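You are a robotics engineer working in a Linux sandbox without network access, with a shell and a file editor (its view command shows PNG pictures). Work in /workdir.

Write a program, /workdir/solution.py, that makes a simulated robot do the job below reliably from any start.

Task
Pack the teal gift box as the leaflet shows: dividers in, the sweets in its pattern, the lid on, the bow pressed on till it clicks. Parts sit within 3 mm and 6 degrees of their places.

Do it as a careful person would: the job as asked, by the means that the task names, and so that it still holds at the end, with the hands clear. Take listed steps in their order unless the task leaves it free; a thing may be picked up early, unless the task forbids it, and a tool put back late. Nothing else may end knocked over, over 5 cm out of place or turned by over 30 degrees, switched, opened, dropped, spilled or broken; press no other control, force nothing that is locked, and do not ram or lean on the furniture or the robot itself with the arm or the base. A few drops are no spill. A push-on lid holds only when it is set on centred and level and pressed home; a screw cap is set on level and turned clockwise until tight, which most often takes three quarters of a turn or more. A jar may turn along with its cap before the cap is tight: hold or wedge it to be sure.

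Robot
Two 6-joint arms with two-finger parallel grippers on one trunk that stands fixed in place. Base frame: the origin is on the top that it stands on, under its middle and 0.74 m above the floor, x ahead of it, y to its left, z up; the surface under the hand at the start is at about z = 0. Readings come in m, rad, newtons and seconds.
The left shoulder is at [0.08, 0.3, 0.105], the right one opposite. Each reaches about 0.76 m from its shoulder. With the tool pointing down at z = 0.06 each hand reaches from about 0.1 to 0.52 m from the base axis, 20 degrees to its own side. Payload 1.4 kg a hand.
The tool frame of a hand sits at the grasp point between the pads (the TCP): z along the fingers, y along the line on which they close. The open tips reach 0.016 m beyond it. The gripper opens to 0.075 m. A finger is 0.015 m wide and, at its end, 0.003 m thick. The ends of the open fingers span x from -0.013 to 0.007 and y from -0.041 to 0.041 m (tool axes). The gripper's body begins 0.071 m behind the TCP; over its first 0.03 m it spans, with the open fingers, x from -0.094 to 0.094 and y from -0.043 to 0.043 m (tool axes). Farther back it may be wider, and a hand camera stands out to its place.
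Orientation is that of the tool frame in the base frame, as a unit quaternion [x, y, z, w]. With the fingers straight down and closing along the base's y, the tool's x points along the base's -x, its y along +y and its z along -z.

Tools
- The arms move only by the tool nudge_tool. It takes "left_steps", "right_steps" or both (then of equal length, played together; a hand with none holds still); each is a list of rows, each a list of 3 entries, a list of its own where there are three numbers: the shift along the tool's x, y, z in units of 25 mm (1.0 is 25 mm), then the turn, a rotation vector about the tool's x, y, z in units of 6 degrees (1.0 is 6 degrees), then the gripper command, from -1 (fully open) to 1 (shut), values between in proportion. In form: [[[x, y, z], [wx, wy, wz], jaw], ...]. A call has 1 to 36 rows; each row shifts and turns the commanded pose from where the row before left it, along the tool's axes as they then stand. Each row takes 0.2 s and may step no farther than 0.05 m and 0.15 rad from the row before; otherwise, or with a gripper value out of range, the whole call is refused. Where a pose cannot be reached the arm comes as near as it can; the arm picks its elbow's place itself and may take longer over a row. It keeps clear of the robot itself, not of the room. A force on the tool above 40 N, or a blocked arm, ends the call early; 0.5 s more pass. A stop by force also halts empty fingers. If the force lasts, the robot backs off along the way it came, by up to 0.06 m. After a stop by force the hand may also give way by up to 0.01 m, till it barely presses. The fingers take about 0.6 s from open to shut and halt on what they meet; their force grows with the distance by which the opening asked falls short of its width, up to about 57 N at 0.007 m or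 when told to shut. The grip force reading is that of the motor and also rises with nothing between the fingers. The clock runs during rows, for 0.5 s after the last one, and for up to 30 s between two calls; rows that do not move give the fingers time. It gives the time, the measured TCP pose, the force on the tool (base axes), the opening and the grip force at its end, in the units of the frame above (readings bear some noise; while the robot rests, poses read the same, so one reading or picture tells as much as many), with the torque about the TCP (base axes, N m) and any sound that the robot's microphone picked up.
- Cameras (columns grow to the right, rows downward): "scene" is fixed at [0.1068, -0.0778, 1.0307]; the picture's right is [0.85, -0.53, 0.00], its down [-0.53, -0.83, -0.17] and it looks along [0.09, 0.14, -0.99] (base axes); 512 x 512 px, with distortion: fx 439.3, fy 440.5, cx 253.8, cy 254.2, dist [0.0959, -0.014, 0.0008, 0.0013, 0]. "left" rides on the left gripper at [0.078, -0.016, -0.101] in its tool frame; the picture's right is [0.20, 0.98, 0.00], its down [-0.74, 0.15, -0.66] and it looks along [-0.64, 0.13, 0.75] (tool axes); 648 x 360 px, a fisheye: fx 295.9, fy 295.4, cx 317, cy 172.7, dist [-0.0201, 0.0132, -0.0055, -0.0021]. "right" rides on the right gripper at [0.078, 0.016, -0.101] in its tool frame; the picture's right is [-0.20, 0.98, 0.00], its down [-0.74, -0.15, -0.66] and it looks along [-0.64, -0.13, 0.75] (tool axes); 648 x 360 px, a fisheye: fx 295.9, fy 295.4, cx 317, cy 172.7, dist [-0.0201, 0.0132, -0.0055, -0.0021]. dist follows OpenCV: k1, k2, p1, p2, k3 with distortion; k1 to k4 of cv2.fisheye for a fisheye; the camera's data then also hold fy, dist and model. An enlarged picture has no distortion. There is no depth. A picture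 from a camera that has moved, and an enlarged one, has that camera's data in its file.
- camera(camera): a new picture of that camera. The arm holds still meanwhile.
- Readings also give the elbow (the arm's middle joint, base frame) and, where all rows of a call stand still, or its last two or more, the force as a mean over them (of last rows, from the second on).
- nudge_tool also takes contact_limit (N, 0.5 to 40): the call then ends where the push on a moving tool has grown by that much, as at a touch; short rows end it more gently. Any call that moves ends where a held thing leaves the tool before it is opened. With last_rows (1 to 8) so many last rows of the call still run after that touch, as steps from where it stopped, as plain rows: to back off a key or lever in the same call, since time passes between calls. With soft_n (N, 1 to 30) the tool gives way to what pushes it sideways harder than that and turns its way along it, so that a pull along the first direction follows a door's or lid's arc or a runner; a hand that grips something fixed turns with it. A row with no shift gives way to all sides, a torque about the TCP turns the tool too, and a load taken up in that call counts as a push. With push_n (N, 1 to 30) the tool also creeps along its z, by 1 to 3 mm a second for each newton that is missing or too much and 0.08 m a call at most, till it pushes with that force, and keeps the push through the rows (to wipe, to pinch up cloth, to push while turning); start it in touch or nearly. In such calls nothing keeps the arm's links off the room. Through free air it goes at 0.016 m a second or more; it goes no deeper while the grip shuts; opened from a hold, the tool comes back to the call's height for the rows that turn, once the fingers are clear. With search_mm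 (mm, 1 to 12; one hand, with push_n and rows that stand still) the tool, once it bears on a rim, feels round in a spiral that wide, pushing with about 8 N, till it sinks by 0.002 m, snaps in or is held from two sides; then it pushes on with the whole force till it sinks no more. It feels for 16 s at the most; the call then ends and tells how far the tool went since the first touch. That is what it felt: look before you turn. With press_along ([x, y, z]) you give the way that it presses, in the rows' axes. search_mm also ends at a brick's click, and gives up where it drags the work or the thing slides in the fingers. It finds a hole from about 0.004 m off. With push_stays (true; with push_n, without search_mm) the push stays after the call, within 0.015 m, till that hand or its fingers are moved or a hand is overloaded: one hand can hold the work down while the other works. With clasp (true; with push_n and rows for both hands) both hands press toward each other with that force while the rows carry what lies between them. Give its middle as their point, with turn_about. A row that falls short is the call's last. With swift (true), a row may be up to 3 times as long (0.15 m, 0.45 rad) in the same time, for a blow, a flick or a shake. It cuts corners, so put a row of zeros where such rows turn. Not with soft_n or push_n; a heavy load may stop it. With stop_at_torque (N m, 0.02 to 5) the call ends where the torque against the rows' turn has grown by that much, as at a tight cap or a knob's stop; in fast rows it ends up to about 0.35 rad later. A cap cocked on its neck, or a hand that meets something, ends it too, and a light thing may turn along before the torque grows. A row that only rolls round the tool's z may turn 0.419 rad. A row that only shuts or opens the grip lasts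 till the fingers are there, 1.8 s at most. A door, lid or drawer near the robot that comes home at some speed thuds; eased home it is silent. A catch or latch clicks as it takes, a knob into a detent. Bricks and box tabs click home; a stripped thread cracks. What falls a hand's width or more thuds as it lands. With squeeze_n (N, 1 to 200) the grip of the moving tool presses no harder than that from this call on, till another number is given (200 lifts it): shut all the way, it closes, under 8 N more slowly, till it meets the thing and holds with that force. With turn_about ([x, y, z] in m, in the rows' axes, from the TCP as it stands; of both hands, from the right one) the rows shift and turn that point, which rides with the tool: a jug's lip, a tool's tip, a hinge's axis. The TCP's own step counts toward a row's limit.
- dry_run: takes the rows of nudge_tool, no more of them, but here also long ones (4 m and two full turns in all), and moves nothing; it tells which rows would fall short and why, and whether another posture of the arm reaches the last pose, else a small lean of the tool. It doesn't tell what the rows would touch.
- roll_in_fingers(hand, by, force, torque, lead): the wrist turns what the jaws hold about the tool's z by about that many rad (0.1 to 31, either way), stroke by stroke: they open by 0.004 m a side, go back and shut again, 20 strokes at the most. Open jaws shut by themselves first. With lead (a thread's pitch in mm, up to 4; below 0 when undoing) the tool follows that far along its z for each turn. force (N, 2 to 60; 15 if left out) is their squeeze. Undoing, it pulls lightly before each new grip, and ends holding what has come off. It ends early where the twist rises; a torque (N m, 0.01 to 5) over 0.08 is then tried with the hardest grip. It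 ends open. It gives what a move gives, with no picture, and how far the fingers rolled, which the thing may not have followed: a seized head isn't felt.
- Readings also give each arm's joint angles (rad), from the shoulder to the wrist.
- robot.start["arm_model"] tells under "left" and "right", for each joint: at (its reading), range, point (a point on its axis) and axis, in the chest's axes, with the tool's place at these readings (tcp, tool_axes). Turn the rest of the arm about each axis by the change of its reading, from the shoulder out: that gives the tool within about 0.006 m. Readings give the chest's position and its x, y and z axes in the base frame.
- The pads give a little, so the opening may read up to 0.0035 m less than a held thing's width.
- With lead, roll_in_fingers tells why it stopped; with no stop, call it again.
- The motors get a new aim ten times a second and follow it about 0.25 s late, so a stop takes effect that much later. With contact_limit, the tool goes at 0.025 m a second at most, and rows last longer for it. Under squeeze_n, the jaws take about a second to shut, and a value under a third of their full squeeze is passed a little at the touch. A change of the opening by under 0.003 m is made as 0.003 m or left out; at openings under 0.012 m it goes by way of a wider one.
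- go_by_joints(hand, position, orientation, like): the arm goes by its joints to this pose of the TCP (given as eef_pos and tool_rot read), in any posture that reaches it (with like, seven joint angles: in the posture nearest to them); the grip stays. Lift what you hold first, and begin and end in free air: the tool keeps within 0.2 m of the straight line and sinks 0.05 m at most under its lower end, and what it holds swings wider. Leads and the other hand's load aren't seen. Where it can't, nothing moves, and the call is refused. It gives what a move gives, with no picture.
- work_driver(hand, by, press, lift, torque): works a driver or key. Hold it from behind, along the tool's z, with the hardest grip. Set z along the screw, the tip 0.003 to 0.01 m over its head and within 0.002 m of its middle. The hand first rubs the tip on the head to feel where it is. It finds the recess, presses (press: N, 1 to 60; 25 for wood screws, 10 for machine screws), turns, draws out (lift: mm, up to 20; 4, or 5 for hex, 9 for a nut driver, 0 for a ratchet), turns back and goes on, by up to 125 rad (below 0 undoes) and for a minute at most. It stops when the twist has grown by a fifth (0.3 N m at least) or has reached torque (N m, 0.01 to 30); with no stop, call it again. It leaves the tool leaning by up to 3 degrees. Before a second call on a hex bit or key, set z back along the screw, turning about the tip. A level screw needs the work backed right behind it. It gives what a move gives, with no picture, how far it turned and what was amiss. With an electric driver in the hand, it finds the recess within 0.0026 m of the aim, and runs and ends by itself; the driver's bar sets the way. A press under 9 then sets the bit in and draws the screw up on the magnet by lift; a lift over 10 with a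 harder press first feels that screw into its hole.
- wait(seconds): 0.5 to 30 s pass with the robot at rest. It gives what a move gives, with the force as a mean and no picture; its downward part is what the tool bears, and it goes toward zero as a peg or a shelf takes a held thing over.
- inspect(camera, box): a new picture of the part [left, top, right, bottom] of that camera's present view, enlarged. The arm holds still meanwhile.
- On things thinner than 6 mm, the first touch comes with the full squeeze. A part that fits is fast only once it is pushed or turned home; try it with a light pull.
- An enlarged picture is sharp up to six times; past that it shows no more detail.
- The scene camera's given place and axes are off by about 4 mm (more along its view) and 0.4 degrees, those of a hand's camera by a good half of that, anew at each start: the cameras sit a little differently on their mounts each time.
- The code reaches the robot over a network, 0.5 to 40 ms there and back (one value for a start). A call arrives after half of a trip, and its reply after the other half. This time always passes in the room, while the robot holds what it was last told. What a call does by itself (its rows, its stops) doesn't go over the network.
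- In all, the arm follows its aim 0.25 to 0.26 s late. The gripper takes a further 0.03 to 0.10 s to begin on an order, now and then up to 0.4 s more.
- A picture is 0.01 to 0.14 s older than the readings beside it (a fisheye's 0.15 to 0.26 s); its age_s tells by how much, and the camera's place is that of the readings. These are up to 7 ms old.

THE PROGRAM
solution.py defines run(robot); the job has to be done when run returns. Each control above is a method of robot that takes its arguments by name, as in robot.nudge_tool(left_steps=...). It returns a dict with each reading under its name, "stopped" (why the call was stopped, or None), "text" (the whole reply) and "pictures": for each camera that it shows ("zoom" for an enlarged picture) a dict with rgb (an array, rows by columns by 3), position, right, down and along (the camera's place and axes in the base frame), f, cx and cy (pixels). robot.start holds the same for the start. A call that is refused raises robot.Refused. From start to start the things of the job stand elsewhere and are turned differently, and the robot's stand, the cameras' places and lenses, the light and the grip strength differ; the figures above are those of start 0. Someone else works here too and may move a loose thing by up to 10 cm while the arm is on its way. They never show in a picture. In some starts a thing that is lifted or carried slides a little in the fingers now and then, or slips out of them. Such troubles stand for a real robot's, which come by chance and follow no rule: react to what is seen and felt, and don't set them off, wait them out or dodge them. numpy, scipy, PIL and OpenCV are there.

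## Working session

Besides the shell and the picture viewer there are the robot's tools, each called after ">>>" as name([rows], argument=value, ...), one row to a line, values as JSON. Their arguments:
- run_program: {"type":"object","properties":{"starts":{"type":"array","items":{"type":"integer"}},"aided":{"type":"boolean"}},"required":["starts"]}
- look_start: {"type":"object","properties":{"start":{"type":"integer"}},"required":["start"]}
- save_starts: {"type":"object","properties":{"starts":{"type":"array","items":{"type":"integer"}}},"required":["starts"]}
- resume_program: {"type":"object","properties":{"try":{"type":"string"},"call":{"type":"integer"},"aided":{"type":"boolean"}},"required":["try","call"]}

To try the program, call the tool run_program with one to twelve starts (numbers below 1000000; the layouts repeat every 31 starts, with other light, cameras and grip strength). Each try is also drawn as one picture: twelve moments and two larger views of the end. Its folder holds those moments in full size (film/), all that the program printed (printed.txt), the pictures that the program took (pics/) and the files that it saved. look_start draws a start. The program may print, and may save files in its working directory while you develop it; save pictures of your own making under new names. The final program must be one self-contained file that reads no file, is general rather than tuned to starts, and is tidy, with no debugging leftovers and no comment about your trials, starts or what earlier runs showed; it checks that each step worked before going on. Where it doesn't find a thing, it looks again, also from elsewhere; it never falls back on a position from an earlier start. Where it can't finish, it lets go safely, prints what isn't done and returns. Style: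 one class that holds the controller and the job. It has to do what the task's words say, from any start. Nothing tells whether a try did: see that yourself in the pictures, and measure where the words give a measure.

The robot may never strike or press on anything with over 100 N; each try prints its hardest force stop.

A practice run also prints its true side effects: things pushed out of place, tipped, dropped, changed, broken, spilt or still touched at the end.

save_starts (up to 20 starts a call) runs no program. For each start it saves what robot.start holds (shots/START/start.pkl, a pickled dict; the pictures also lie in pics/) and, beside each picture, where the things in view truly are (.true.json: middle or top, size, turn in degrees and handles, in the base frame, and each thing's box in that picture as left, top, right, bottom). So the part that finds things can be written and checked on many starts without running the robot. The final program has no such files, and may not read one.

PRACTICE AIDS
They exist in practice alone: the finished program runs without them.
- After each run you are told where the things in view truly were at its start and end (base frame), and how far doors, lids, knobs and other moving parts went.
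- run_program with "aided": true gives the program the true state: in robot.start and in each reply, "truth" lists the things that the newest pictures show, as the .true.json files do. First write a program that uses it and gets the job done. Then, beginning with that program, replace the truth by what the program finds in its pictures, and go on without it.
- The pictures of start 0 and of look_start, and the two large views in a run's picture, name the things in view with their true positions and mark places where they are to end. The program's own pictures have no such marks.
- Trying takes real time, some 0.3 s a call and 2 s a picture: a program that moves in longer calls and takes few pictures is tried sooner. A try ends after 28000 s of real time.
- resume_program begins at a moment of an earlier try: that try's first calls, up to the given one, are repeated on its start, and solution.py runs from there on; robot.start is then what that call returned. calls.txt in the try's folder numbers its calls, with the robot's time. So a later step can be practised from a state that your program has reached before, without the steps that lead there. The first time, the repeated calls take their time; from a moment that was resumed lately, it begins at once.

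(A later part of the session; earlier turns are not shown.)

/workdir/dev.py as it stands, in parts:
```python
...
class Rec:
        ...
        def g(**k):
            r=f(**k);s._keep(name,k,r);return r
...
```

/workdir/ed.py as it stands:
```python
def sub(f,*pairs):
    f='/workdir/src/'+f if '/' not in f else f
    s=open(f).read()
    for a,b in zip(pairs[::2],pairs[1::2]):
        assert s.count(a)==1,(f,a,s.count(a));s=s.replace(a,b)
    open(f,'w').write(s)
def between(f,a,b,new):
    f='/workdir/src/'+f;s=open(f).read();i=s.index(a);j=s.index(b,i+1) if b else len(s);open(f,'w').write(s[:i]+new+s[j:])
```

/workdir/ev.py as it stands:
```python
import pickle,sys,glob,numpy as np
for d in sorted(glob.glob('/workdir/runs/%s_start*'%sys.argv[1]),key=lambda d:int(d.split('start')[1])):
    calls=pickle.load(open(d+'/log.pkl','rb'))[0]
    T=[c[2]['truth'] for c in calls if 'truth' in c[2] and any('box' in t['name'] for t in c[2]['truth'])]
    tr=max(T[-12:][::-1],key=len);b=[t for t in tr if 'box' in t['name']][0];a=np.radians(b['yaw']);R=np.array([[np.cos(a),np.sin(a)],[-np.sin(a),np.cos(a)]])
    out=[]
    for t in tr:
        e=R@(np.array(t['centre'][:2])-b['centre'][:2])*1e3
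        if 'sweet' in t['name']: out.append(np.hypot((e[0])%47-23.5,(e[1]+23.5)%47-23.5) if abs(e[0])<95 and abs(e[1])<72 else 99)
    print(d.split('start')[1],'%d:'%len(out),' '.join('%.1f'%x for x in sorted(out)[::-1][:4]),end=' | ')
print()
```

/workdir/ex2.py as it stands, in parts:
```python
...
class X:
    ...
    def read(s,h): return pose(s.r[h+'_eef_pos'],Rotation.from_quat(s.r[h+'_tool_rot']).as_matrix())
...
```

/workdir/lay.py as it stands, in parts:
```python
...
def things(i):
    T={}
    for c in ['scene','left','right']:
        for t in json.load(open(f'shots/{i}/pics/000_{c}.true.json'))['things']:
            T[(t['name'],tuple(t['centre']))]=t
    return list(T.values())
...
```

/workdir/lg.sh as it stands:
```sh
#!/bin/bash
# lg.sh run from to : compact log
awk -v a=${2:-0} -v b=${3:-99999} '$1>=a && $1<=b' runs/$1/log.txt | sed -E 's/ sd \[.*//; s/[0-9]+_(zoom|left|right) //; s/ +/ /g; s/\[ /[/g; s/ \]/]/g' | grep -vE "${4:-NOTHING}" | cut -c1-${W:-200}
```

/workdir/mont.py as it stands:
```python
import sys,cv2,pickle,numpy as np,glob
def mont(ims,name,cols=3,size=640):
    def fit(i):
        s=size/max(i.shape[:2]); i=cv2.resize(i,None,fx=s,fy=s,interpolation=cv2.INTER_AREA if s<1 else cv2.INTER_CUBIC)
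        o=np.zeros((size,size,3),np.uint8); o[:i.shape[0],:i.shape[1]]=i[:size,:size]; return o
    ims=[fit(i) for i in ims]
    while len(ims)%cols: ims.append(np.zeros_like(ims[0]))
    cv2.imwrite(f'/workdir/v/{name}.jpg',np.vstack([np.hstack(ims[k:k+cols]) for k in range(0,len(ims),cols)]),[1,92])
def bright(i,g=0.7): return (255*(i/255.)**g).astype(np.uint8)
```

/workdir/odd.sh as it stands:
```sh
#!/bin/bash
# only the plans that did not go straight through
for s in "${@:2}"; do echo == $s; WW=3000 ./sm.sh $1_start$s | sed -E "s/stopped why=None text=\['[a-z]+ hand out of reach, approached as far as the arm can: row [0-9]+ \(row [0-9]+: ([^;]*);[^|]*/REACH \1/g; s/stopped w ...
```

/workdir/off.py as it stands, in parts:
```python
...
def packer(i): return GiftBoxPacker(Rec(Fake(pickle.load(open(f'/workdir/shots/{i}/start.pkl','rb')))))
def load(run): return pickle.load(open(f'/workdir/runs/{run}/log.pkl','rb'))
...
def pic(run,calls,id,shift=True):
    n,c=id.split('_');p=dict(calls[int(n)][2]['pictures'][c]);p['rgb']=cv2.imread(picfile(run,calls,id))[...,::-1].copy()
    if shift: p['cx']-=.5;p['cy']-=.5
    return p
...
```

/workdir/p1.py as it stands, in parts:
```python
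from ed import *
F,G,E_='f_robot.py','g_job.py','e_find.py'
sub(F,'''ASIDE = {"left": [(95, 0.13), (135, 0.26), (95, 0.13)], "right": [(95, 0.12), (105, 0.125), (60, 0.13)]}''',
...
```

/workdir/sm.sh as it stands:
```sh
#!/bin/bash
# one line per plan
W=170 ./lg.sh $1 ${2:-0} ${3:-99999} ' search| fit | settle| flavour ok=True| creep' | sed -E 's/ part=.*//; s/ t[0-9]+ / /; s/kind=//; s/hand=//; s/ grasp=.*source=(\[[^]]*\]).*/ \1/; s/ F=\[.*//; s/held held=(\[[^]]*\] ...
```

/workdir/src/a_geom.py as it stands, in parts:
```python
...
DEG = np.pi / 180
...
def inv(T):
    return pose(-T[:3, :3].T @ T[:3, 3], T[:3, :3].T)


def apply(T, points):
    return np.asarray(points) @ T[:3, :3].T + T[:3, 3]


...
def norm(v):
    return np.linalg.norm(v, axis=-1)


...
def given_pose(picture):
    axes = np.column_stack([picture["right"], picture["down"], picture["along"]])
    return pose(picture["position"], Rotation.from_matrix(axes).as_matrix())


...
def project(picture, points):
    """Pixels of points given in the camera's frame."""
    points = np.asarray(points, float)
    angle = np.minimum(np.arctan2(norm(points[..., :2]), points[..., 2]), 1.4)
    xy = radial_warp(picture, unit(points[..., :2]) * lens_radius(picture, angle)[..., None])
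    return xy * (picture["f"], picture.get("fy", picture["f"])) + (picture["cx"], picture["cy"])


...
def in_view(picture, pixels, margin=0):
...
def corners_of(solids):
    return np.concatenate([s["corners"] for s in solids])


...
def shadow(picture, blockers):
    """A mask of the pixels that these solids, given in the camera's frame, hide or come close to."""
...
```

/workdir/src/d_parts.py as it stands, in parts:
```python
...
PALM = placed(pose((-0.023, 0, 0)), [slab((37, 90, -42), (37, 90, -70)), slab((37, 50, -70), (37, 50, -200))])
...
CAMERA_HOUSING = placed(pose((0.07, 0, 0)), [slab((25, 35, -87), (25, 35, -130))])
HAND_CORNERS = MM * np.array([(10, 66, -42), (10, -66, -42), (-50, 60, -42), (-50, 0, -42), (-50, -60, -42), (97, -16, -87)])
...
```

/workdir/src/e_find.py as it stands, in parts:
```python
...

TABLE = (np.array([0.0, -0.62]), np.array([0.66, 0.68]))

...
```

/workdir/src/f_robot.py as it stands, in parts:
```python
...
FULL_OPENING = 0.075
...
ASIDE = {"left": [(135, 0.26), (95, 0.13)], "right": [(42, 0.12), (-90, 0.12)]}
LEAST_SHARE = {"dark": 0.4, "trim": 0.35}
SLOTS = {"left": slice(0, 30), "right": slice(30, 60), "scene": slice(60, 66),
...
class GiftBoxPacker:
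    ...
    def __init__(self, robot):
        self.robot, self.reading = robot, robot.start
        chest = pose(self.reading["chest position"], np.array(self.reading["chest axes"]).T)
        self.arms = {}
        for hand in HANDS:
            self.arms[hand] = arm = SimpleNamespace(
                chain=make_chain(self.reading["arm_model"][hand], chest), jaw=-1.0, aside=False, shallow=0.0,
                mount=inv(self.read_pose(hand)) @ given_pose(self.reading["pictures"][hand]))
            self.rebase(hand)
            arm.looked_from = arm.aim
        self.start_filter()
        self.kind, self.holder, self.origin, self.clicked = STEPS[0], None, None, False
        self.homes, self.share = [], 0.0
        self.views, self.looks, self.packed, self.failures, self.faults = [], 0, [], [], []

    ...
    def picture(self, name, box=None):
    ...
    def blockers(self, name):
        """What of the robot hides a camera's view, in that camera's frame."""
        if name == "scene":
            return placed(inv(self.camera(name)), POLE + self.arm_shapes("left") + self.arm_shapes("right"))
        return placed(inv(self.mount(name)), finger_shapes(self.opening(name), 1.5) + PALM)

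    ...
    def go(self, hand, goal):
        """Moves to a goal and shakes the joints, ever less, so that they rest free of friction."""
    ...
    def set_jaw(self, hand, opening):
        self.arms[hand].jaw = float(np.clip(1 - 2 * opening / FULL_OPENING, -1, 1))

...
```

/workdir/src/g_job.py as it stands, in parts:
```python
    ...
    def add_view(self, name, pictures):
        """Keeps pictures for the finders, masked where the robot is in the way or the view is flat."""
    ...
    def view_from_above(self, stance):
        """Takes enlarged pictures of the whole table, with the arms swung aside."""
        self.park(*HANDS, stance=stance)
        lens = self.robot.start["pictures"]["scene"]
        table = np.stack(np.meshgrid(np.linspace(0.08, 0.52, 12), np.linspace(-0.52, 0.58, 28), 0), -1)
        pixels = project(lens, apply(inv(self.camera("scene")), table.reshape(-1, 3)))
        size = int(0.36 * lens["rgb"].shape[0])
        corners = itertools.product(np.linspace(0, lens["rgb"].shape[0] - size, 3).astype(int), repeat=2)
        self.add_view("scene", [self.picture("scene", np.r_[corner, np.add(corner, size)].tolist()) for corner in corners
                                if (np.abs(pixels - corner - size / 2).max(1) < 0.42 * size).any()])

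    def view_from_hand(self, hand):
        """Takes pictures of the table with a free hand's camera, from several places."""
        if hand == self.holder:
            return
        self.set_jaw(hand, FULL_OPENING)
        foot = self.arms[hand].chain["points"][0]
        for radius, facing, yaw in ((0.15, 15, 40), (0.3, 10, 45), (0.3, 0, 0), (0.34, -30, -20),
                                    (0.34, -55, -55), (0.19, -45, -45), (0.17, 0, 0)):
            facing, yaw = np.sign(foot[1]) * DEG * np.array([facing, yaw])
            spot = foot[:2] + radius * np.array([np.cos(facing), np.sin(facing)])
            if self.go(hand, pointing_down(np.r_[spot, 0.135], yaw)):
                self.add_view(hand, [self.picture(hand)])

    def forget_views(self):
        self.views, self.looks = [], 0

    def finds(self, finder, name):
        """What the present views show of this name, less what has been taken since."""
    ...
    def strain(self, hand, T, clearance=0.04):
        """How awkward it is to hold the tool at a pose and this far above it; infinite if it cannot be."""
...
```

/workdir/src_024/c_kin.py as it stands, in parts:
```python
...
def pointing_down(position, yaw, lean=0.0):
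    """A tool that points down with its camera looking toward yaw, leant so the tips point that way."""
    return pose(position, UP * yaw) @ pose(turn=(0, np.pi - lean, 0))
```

View /workdir/v/a.jpg

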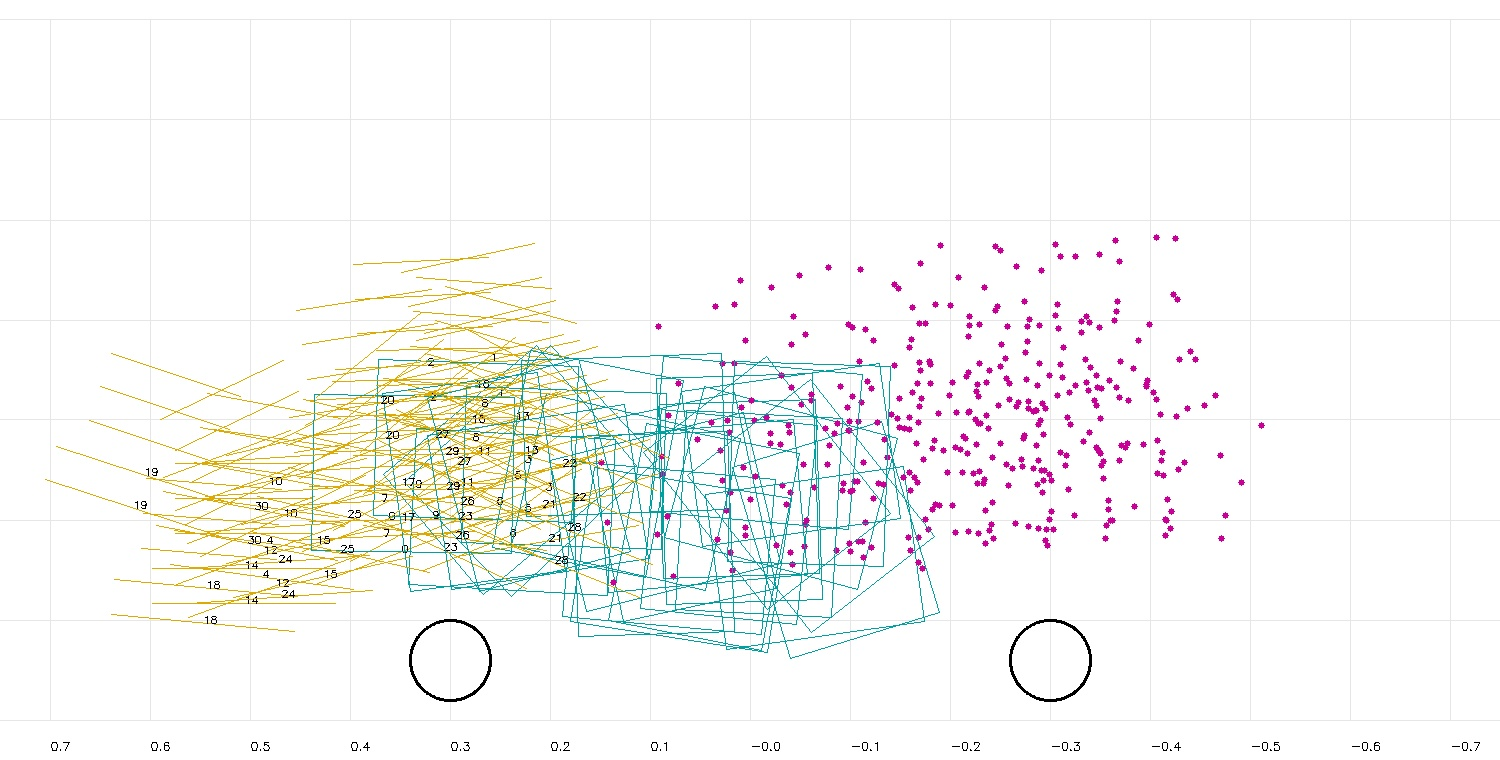

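```bash
cd /workdir; cat > t50.py <<'E'
exec(open('off.py').read())
p=packer(0);hand='left';foot=p.arms[hand].chain['points'][0]
lens=dict(p.robot.start['pictures'][hand]);bl=p.blockers(hand);hid=shadow(lens,bl)
rnd=np.random.default_rng(0)
# divider poses
D=[]
while len(D)<1500:
    c=rnd.uniform((.1,.05),(.5,.66));a=rnd.uniform(0,np.pi) if rnd.random()<.3 else np.pi/2+rnd.normal()*.3
    P=c+np.outer(np.linspace(-.1,.1,12),(np.cos(a),np.sin(a)))
    if norm(P-foot[:2]).min()>.08 and norm(c-foot[:2])<.45 and P[:,0].min()>.07: D.append(np.c_[P,np.full(12,.02)])
D=np.array(D)
G=np.array([(x,y,.02) for x in np.arange(.08,.62,.02) for y in np.arange(-.04,.72,.02) if .09<np.hypot(x-foot[0],y-foot[1])<.56])
def seen(T,P,far):
    C=T@p.arms[hand].mount;L=apply(inv(C),P);u=project(lens,L)
    ok=in_view(lens,u,6)&(norm(L)<far)
    return ok&(hid[np.clip(u[...,1].astype(int),0,359),np.clip(u[...,0].astype(int),0,647)]==0)
def view(r,f,y,l=0,z=.135): return pointing_down(np.r_[foot[:2]+r*np.array([np.cos(f*DEG),np.sin(f*DEG)]),z],y*DEG,l*DEG)
def score(V):
    S=[seen(view(*v),D,.38) for v in V];g=np.any([seen(view(*v),G,.34) for v in V],0)
    return np.any([s.all(1) for s in S],0).mean(),np.any(S,0).all(1).mean(),g.mean()
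def okay(v):
    T=view(*v);c=apply(T,corners_of(PALM+CAMERA_HOUSING))
    return p.strain(hand,T,0)<2 and c[:,1].max()<.51 and c[:,0].max()<.47
if __name__=='__main__':
  old=((0.15, 15, 40), (0.3, 10, 45), (0.3, 0, 0), (0.34, -30, -20),(0.34, -55, -55), (0.19, -45, -45), (0.17, 0, 0))
  print(score(old))
  for r in (.11,.13,.17,.22,.3):
    print(r,[(z,l) for z in (.135,.16,.19,.22) for l in (-12,0,12) if okay((r,0,0,l,z))])
E
python t50.py
```

```text
(np.float64(0.4013333333333333), np.float64(0.6286666666666667), np.float64(0.6297502714440825))
0.11 []
0.13 []
0.17 [(0.135, 0), (0.135, 12), (0.16, 12), (0.19, 12)]
0.22 [(0.135, 0), (0.135, 12), (0.16, 0), (0.16, 12), (0.19, 12)]
0.3 [(0.135, 0), (0.135, 12), (0.16, 12), (0.19, 12)]
```

```bash
cd /workdir; cat > t51.py <<'E'
__name__='x'
exec(open('t50.py').read())
C=[(r,f,f+roll,l,z) for r in (.12,.15,.19,.25,.32) for f in range(-90,91,15) for roll in (-105,-70,-35,0,35,70,105) for l,z in((0,.135),(0,.16),(12,.19))]
def ok(v):
    T=view(*v);c=apply(T,corners_of(PALM+CAMERA_HOUSING))
    return c[:,1].max()<.51 and c[:,0].max()<.47 and p.strain(hand,T,0)<1.6
C=[v for v in C if ok(v)];print(len(C))
W=np.array([seen(view(*v),D,.38).all(1) for v in C]);S=np.array([seen(view(*v),G,.34) for v in C])
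pickle.dump((C,W,S),open('views.pkl','wb'))
def val(I): return W[I].any(0).mean()+S[I].any(0).mean()
for n in (6,8,10):
    I=[]
    for k in range(n): I.append(max(range(len(C)),key=lambda j:val(I+[j])))
    for _ in range(3):
        for k in range(n): I[k]=max(range(len(C)),key=lambda j:val(I[:k]+I[k+1:]+[j]))
    print(n,sorted([C[i] for i in I],key=lambda v:-v[1]),np.round(score([C[i] for i in I]),2).tolist())
print(W.any(0).mean(),S.any(0).mean())
E
time python t51.py
```

```text
380
6 [(0.12, 30, -5, 0, 0.135), (0.19, 30, -5, 0, 0.135), (0.32, 15, -20, 0, 0.135), (0.19, -15, -15, 0, 0.16), (0.32, -15, -15, 12, 0.19), (0.32, -45, -115, 0, 0.135)] [0.55, 0.84, 0.73]
8 [(0.12, 30, -5, 0, 0.135), (0.19, 30, -5, 0, 0.135), (0.32, 15, -20, 0, 0.135), (0.32, 0, 0, 12, 0.19), (0.19, -15, -15, 0, 0.135), (0.32, -15, -85, 0, 0.135), (0.32, -45, -10, 12, 0.19), (0.32, -45, -115, 0, 0.135)] [0.62, 0.87, 0.8]
10 [(0.15, 45, 10, 0, 0.135), (0.19, 30, -5, 0, 0.135), (0.32, 15, -20, 0, 0.135), (0.32, 0, 0, 12, 0.19), (0.19, -15, -15, 0, 0.135), (0.32, -15, -85, 0, 0.135), (0.25, -15, -15, 0, 0.16), (0.32, -30, 5, 12, 0.19), (0.32, -45, -115, 0, 0.135), (0.12, -45, -10, 0, 0.135)] [0.71, 0.91, 0.82]
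0.914 0.9131378935939196
real	0m6.911s
user	0m7.030s
sys	0m0.067s
```

```bash
cd /workdir; sed -i 's/c=apply(T,corners_of(PALM+CAMERA_HOUSING))/c=apply(T,HAND_CORNERS)/; s/p.strain(hand,T,0)<1.6/p.strain(hand,T,0)<2.2/; s/for n in (6,8,10)/for n in (8,10,12)/; s/for r in (.12,.15,.19,.25,.32)/for r in (.11,.13,.16,.2,.25,.32)/' t51.py; time python t51.py
```

```text
528
8 [(0.16, 60, -10, 0, 0.135), (0.2, 45, -25, 0, 0.16), (0.32, 15, -20, 0, 0.135), (0.32, 0, -35, 0, 0.135), (0.2, -15, -15, 0, 0.16), (0.32, -15, -15, 12, 0.19), (0.32, -45, -115, 0, 0.135), (0.2, -60, -25, 0, 0.16)] [0.69, 0.93, 0.81]
10 [(0.16, 60, -10, 0, 0.135), (0.2, 45, -25, 0, 0.16), (0.32, 15, -20, 0, 0.135), (0.32, 15, -55, 0, 0.135), (0.2, -15, -15, 0, 0.16), (0.32, -15, -15, 12, 0.19), (0.32, -15, -50, 0, 0.135), (0.32, -15, -120, 0, 0.16), (0.32, -45, -115, 0, 0.135), (0.2, -60, -25, 0, 0.16)] [0.73, 0.95, 0.88]
12 [(0.16, 60, -10, 0, 0.135), (0.2, 45, -25, 0, 0.135), (0.25, 30, -40, 0, 0.135), (0.25, 15, 50, 0, 0.135), (0.32, 15, -20, 0, 0.135), (0.32, 15, -55, 0, 0.135), (0.32, -15, -50, 0, 0.135), (0.32, -15, -120, 0, 0.16), (0.2, -15, -15, 0, 0.16), (0.32, -15, -15, 12, 0.19), (0.32, -45, -115, 0, 0.135), (0.2, -60, -25, 0, 0.16)] [0.79, 0.97, 0.9]
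0.9713333333333334 0.9565689467969598
real	0m9.053s
user	0m9.183s
sys	0m0.064s
```

```bash
cd /workdir; cat > t52.py <<'E'
__name__='x'
exec(open('t50.py').read())
def ok(v):
    T=view(*v);c=apply(T,HAND_CORNERS)
    return round(c[:,1].max(),2),round(c[:,0].max(),2),round(p.strain(hand,T,0),1)
def xy(x,y,yaw,z=.14): return (np.hypot(x,y),np.degrees(np.arctan2(y,x)),yaw,0,z)
for V in ([(.08,.14,-10),(.16,.13,0),(.25,.1,30),(.32,.08,-20),(.32,-.08,0),(.3,-.1,-110),(.23,-.23,-115),(.2,-.28,-30),(.19,-.05,-15),(.1,-.17,-25)],
          [(.08,.14,-10),(.16,.12,35),(.3,.08,-20),(.32,-.08,0),(.3,-.1,-110),(.23,-.23,-115),(.22,-.25,-30),(.19,-.05,-15),(.1,-.17,-25)],
          [(.08,.14,-10),(.18,.12,40),(.18,.14,-20),(.31,.08,0),(.32,-.1,-10),(.3,-.1,-115),(.23,-.23,-115),(.22,-.25,-30),(.19,-.05,-15),(.1,-.17,-25)]):
    V=[xy(*v) for v in V];print(np.round(score(V),2).tolist(),[tuple(map(float,ok(v))) for v in V])
    bad=[]
    for i in range(31):
        for t in things(i):
            if 'divider' in t['name']:
                c=np.array(t['centre'][:2]);a=np.radians(t['yaw']);h=.1 if 'long' in t['name'] else .075
                P=np.c_[c+np.outer(np.linspace(-h,h,12),(np.cos(a),np.sin(a))),np.full(12,.02)]
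                S=[seen(view(*v),P,.38) for v in V]
                if not any(s.all() for s in S): bad.append((i,t['name'][0],int(np.any(S,0).all())))
    print(bad)
    g=np.any([seen(view(*v),G,.34) for v in V],0);print((G[~g][:,:2]*100).round().astype(int).tolist()[:200:3])
E
sed -i '1i from lay import things' t52.py; python t52.py
```

```text
[0.66, 0.88, 0.84] [(0.51, 0.2, 1.0), (0.5, 0.27, 0.6), (0.48, 0.38, 0.6), (0.45, 0.45, 1.0), (0.29, 0.43, 1.1), (0.3, 0.43, 0.8), (0.16, 0.35, 0.9), (0.08, 0.33, inf), (0.32, 0.31, 0.6), (0.19, 0.23, 0.7)]
[(0, 'l', 1), (1, 'l', 1), (2, 's', 1), (3, 'l', 1), (3, 'l', 1), (6, 'l', 1), (8, 's', 1), (10, 's', 0), (11, 's', 1), (13, 'l', 1), (16, 'l', 1), (18, 'l', 0), (19, 'l', 0), (19, 'l', 0), (19, 's', 0), (19, 's', 0), (25, 'l', 1), (30, 's', 0)]
[[8, 40], [8, 46], [8, 52], [10, 70], [16, 68], [18, 70], [22, 68], [24, 68], [26, 68], [28, 66], [30, 62], [30, 68], [32, 54], [32, 64], [32, 70], [34, 70], [36, 70], [38, 68], [40, 66], [42, 64], [42, 70], [44, 66], [46, 60], [46, 66], [48, 46], [48, 62], [50, -4], [50, 56], [50, 62], [52, 46], [52, 56], [54, 2], [54, 30], [54, 36], [54, 48], [54, 54], [56, 6], [56, 26], [56, 32], [56, 38], [56, 44], [56, 50], [58, 10], [58, 28], [58, 34], [58, 40], [58, 46], [60, 26], [60, 32], [60, 38], [60, 44]]
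[0.59, 0.87, 0.81] [(0.51, 0.2, 1.0), (0.5, 0.3, 0.6), (0.45, 0.43, 0.9), (0.29, 0.43, 1.1), (0.3, 0.43, 0.8), (0.16, 0.35, 0.9), (0.11, 0.35, 1.1), (0.32, 0.31, 0.6), (0.19, 0.23, 0.7)]
[(0, 'l', 1), (1, 'l', 1), (1, 's', 1), (2, 's', 1), (3, 'l', 1), (3, 'l', 1), (5, 's', 1), (6, 'l', 1), (7, 'l', 1), (8, 's', 1), (10, 'l', 1), (10, 's', 1), (10, 's', 0), (10, 's', 0), (12, 's', 1), (12, 's', 0), (13, 'l', 1), (14, 's', 1), (14, 's', 0), (15, 'l', 1), (16, 'l', 1), (16, 's', 1), (17, 'l', 1), (18, 'l', 0), (18, 's', 1), (19, 'l', 0), (19, 'l', 0), (19, 's', 0), (19, 's', 0), (24, 's', 0), (25, 'l', 1), (27, 'l', 1), (30, 'l', 1), (30, 's', 0), (30, 's', 1)]
[[8, 40], [8, 46], [12, 70], [16, 70], [20, 66], [22, 52], [22, 70], [24, 66], [26, 56], [26, 66], [28, 58], [28, 64], [28, 70], [30, 64], [30, 70], [32, 70], [34, 70], [36, 68], [38, 66], [40, 64], [40, 70], [42, 66], [44, 44], [44, 64], [44, 70], [46, 58], [46, 64], [48, 44], [48, 58], [48, 64], [50, 44], [50, 54], [50, 60], [52, 32], [52, 44], [52, 50], [52, 56], [54, 2], [54, 30], [54, 36], [54, 42], [54, 48], [54, 54], [56, 6], [56, 26], [56, 32], [56, 38], [56, 44], [56, 50], [58, 10], [58, 28], [58, 34], [58, 40], [58, 46], [60, 26], [60, 32], [60, 38], [60, 44]]
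[0.67, 0.9, 0.83] [(0.51, 0.2, 1.0), (0.5, 0.32, 0.6), (0.51, 0.31, 0.7), (0.45, 0.42, 1.0), (0.27, 0.44, 1.1), (0.29, 0.42, 0.8), (0.16, 0.35, 0.9), (0.11, 0.35, 1.1), (0.32, 0.31, 0.6), (0.19, 0.23, 0.7)]
[(0, 'l', 1), (1, 'l', 1), (1, 's', 1), (2, 's', 1), (3, 'l', 1), (7, 'l', 1), (8, 'l', 1), (11, 's', 1), (13, 'l', 1), (15, 'l', 1), (16, 'l', 1), (16, 'l', 1), (18, 'l', 0), (19, 'l', 1)]
[[8, 40], [8, 46], [12, 70], [16, 70], [24, 70], [30, 68], [32, 68], [34, 66], [36, 62], [36, 68], [38, 64], [38, 70], [40, 64], [40, 70], [42, 62], [42, 68], [44, 48], [44, 62], [44, 68], [46, 50], [46, 62], [46, 68], [48, 48], [48, 54], [48, 60], [48, 66], [50, 30], [50, 50], [50, 56], [50, 62], [52, 30], [52, 50], [52, 56], [54, 2], [54, 32], [54, 38], [54, 44], [54, 50], [54, 56], [56, 8], [56, 28], [56, 34], [56, 40], [56, 46], [56, 52], [58, 24], [58, 30], [58, 36], [58, 42], [58, 48], [60, 26], [60, 32], [60, 38], [60, 44]]
```

```bash
cd /workdir; cat > t.py <<'E'
from ed import *
between('g_job.py','    def view_from_hand(','    def forget_views','''    def view_from_hand(self, hand):
        """Takes pictures of the table with a free hand's camera, from places that differ a little each time."""
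        if hand == self.holder:
            return
        self.set_jaw(hand, FULL_OPENING)
        foot, pictures = self.arms[hand].chain["points"][0], []
        side = np.sign(foot[1])
        for ahead, outward, yaw in TOUR:
            dx, dy, turn = self.random.uniform((-0.02, -0.04, -25), (0.01, 0, 25))
            spot = foot[:2] + (ahead + dx, side * (outward + dy))
            goal = pointing_down(np.r_[spot, 0.135], side * (yaw + turn) * DEG)
            if self.strain(hand, goal, 0) < np.inf and self.go(hand, goal):
                pictures.append(self.picture(hand))
                self.add_view(hand, pictures[-1:])
        self.add_view(hand, pictures)

''')
sub('g_job.py','np.linspace(-0.52, 0.58, 28)','np.linspace(-0.55, 0.7, 32)')
sub('f_robot.py','LEAST_SHARE =','''TOUR = [(0.09, 0.14, -10), (0.18, 0.12, 40), (0.19, 0.14, -20), (0.31, 0.1, 0), (0.32, -0.08, -10), (0.3, -0.08, -110),
        (0.23, -0.21, -115), (0.22, -0.23, -30), (0.19, -0.03, -15), (0.11, -0.15, -25)]
LEAST_SHARE =''','self.homes, self.share = [], 0.0','self.homes, self.share, self.random = [], 0.0, np.random.default_rng(0)')
sub('e_find.py','np.array([0.66, 0.68])','np.array([0.66, 0.76])')
E
python t.py; python build.py; ./odd.sh 030 110 | tail -20
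```

```text
1808 lines
== 110
207 chocolate left 0.584 [240. -133. 4.]|D-2.1|G26.4|dropped at=[146.7 62.8 99.] t=[(array([196., -2., 19.]), 108)]|FAIL ('left', 0)
311 chocolate right 0.957 [176. -302. 4.]|D-0.8|G26.7|H[-7.9 -0.3 31.4]|D0.7|C[0.2 0.9 -0.3] 0.0|FAIL None
373 chocolate left 2.338 [343.5 269.5 4.]|FAIL None|FAIL None|FAIL None|FAIL None|FAIL None|FAIL None|FAIL None
```

```bash
cd /workdir; WW=330 ./odd.sh 030 113 | tail -40; python ev.py 030 106 109 113 110
```

```text
== 113
201 chocolate left 0.611 [161. -125. 4.]|D-0.5|G26.6|dropped at=[164.2 -121.9 91.2] t=[(array([173., -120., 19.]), 0)]|FAIL ('left', 0)
345 coconut left 0.235 [217. -105.9 4.]|D0.2|G26.3|dropped at=[262. 117. 94.4] t=[(array([261., 47., 16.]), 69)]|FAIL ('left', 0)
370 coconut left 0.062 [249.6 45.1 4.]|lie upright=0.685 best=0.71|lie upright=0.65 best=0.982|lie upright=0.563 best=0.934|turn right 0.195 68.3 heading=173.695 ground=-0.175|G31.1|turned 10.8 held=[-2.1 0. -0.] [0. -3. -0.]|set 13.7 over=0.489|D0.5|G26.3|H[-0.6 0. 30.6]|D-1.3|C[0.8 0.3 0.3] 0.0
533 pink left 0.756 [294. -143.5 4.]|D-0.3|G26.6|dropped at=[318.3 2.8 91.4] t=[(array([350., -55., 15.]), 109)]|FAIL ('left', 0)
558 pink left 0.319 [335. -56. 4.]|lie upright=0.562 best=0.925|lie upright=0.51 best=0.752|lie upright=0.613 best=0.953|turn right 0.638 108.9 heading=-21.761 ground=-0.194|lie upright=0.57 best=0.901|lie upright=0.52 best=0.764|lie upright=0.625 best=0.942|turn right 2.736 109.1 heading=-21.521 ground=-0.386|lie upright=0.585 
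689 pink left 8.32 [335.5 -56. 4.]|lie upright=0.607 best=0.935|lie upright=0.548 best=0.771|lie upright=0.644 best=0.935|turn right 17.703 108.8 heading=-21.626 ground=-0.16|lie upright=0.581 best=0.935|lie upright=0.51 best=0.783|lie upright=0.598 best=0.942|turn right 19.796 109.0 heading=-21.648 ground=-0.068|lie upright=0.6
818 pink left 16.345 [335.5 -55.5 4.]|D0.6|G29.2|D2.4|G30.0|D0.5|SLIP2|G14.4|FAIL None
861 pink left 18.346 [334.5 -53.5 4.]|lie upright=0.638 best=0.99|lie upright=0.596 best=0.804|lie upright=0.625 best=0.962|turn right 27.412 107.9 heading=-29.308 ground=-0.549|lie upright=0.629 best=0.99|lie upright=0.544 best=0.832|lie upright=0.596 best=0.962|turn right 29.612 107.9 heading=-29.033 ground=-0.65|lie upright=0
1023 pink left 24.37 [337.3 -51.8 4.]|lie upright=0.762 best=0.752|lie upright=0.906 best=0.851|D1.2|G26.6|H[6.4 -0.1 32.]|D-0.8|C[2.5 -0. 0.2] 0.0|C[2.2 -0.1 0.3] 0.0
106 10: 2.2 1.8 1.6 1.5 | 109 10: 2.4 2.3 2.1 2.0 | 110 10: 99.0 99.0 99.0 99.0 | 112 10: 99.0 99.0 99.0 99.0 | 113 10: 2.4 2.2 1.9 1.8 | 114 10: 99.0 99.0 99.0 99.0 | 
```

```bash
cd /workdir; W=190 ./lg.sh 030_start110 207 400 'fit |creep|settle|down|held|grip' | head -60; echo; W=190 ./lg.sh 030_start113 558 600 'creep|fit ' | head -30
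```

```text
207 t409 check miss=[1.6 0.8 3.] tilt=0.339 est [46.2 1.6 8.] true [46.9 -0.1 14.]
207 t409 search name=chocolate looks=1 found=[[176.0, -302.0], [198.0, -246.0], [219.0, -190.0], [240.0, -133.0]]
207 t409 search name=chocolate looks=1 found=[[176.0, -302.0], [198.0, -246.0], [219.0, -190.0], [240.0, -133.0]]
207 t409 plan kind=chocolate hand=left cost=0.584 grasp=[-2.3 0. 31.9] [0. 161. 0.] source=[240. -133. 4.] [0. 0. -60.] index=0
209 t418 flavour ok=True rgb=[19.9 12. 8. 109.]
211 t423 flavour ok=True rgb=[25.1 15.1 10.3 111.]
220 t438 dropped at=[146.7 62.8 99.] t=[(array([196., -2., 19.]), 108)]
220 t438 failed fetched=('left', 0)
222 t441 search name=chocolate looks=0 found=[]
231 t453 search name=chocolate looks=1 found=[[176.0, -302.0], [198.0, -246.0], [219.0, -190.0]]
239 t462 search name=chocolate looks=2 found=[[176.0, -302.0], [198.0, -246.0], [219.0, -190.0]]
254 t505 search name=chocolate looks=3 found=[[176.0, -302.0], [198.0, -246.0], [219.0, -190.0], [60.0, -350.0]]
254 t505 plan kind=chocolate hand=right cost=0.646 grasp=[-0. 0. 31.8] [0. 180. 0.] source=[219. -189.5 4.] [0. 0. 30.] index=0
257 t524 flavour ok=True rgb=[26. 15.5 10.5 113.]
259 t528 flavour ok=True rgb=[25.8 15.2 10.5 111.]
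285 t562 flavour ok=True rgb=[25.2 14.7 10.2 115.]
285 t562 check miss=[1.3 -0.1 -0.1] tilt=0.012 est [-69.2 46.9 4.9] true [-68.4 47.8 20.]
285 t562 search name=chocolate looks=3 found=[[176.0, -302.0], [198.0, -246.0], [60.0, -350.0]]
285 t562 plan kind=chocolate hand=right cost=0.375 grasp=[0.2 0. 32.1] [0. 170. 0.] source=[197.5 -245.5 4.] [0. 0. -15.] index=0
287 t571 flavour ok=True rgb=[28.6 16.3 10.6 106.]
289 t575 flavour ok=True rgb=[26.3 14.6 9.3 104.]
311 t605 flavour ok=True rgb=[20.1 11.1 7.5 98.]
311 t605 check miss=[0.4 -0.4 0.1] tilt=0.009 est [70.9 46.6 5.1] true [71.6 45.5 20.]
311 t605 search name=chocolate looks=3 found=[[176.0, -302.0], [60.0, -350.0]]
311 t605 plan kind=chocolate hand=right cost=0.957 grasp=[-0.2 0. 32.1] [-0. -170. -0.] source=[176. -302. 4.] [0. 0. -30.] index=1
314 t615 flavour ok=True rgb=[27. 15.5 10.2 97.]
316 t619 flavour ok=True rgb=[25.2 14.6 9.5 112.]
342 t653 flavour ok=True rgb=[34.7 20.8 14.6 123.]
342 t653 check miss=[0.2 0.9 -0.3] tilt=0.012 est [70.7 -46.1 4.7] true [70.2 -46.5 20.]
342 t653 search name=chocolate looks=3 found=[[60.0, -350.0]]
342 t653 failed fetched=None
342 t653 search name=chocolate looks=0 found=[]
350 t659 search name=chocolate looks=1 found=[]
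358 t668 search name=chocolate looks=2 found=[]
373 t711 search name=chocolate looks=3 found=[[344.0, 270.0]]
373 t711 plan kind=chocolate hand=left cost=2.338 grasp=[-4.5 0. 31.4] [0. 153. 0.] source=[343.5 269.5 4.] [0. 0. 0.] index=0
375 t717 failed fetched=None
375 t717 search name=chocolate looks=0 found=[]
384 t726 search name=chocolate looks=1 found=[]
392 t735 search name=chocolate looks=2 found=[]

558 t1142 search name=pink looks=1 found=[[332.0, -258.0], [314.0, -200.0], [275.0, -86.0], [335.0, -56.0]]
558 t1142 plan kind=pink hand=left cost=0.319 grasp=[0.2 0. 32.1] [0. 170. 0.] source=[335. -56. 4.] [0. 0. -45.] index=0
562 t1164 flavour ok=True rgb=[171.6 101.5 102.9 96.]
563 t1164 lie upright=0.562 best=0.925
565 t1172 lie upright=0.51 best=0.752
568 t1184 lie upright=0.613 best=0.953
569 t1184 turn hand=right cost=0.638 tilt=108.979 heading=-21.761 ground=-0.194
574 t1212 settle miss=[-3.3 2.1 1.7 0.6 0.6 0.1] error=4.263
576 t1215 settle miss=[-0.4 -0.4 0.7 0.1 0.4 -0.1] error=0.748
584 t1244 flavour ok=True rgb=[173.9 103.8 105. 96.]
585 t1244 lie upright=0.57 best=0.901
587 t1253 lie upright=0.52 best=0.764
590 t1264 lie upright=0.625 best=0.942
591 t1264 turn hand=right cost=2.736 tilt=109.134 heading=-21.521 ground=-0.386
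596 t1292 settle miss=[-0.4 0.1 -1. -0. 0.3 0.2] error=0.645
```

```bash
cd /workdir; W=150 ./lg.sh 030_start113 574 606 'fit |lie|flav' | head -24; cat > t48.py <<'E'
exec(open('off.py').read())
run='030_start110'
calls,notes,_=load(run);ims=[]
B=[k for n,t,k in notes if n==231][-1]['box']
for n in range(223,255):
    for c in calls[n][2]['pictures']:
        p=pic(run,calls,'%03d_%s'%(n,c));u=project(p,apply(inv(given_pose(p)),(.196,-.002,.019)))
        if in_view(p,u,20):
            h=int(p['f']*.06/norm(p['position']-np.array((.196,-.002,.019))));ims.append(cv2.resize(cv2.getRectSubPix(p['rgb'][...,::-1].copy(),(2*h,2*h),tuple(u.tolist())),(300,300)))
run='030_start113';calls,notes,_=load(run)
for n in (560,562,565,568,574,576):
    for c in calls[n][2]['pictures']: ims.append(bright(pic(run,calls,'%03d_%s'%(n,c))['rgb'][...,::-1]))
mont(ims,'a',5,330)
E
python t48.py
```

```text
574 t1212 settle miss=[-3.3 2.1 1.7 0.6 0.6 0.1] error=4.263
576 t1215 settle miss=[-0.4 -0.4 0.7 0.1 0.4 -0.1] error=0.748
577 t1217 creep miss=[-0. -2.6 -14.1]
591 t1264 turn hand=right cost=2.736 tilt=109.134 heading=-21.521 ground=-0.386
596 t1292 settle miss=[-0.4 0.1 -1. -0. 0.3 0.2] error=0.645
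597 t1294 creep miss=[-1.7 -1.7 -16.3]
```

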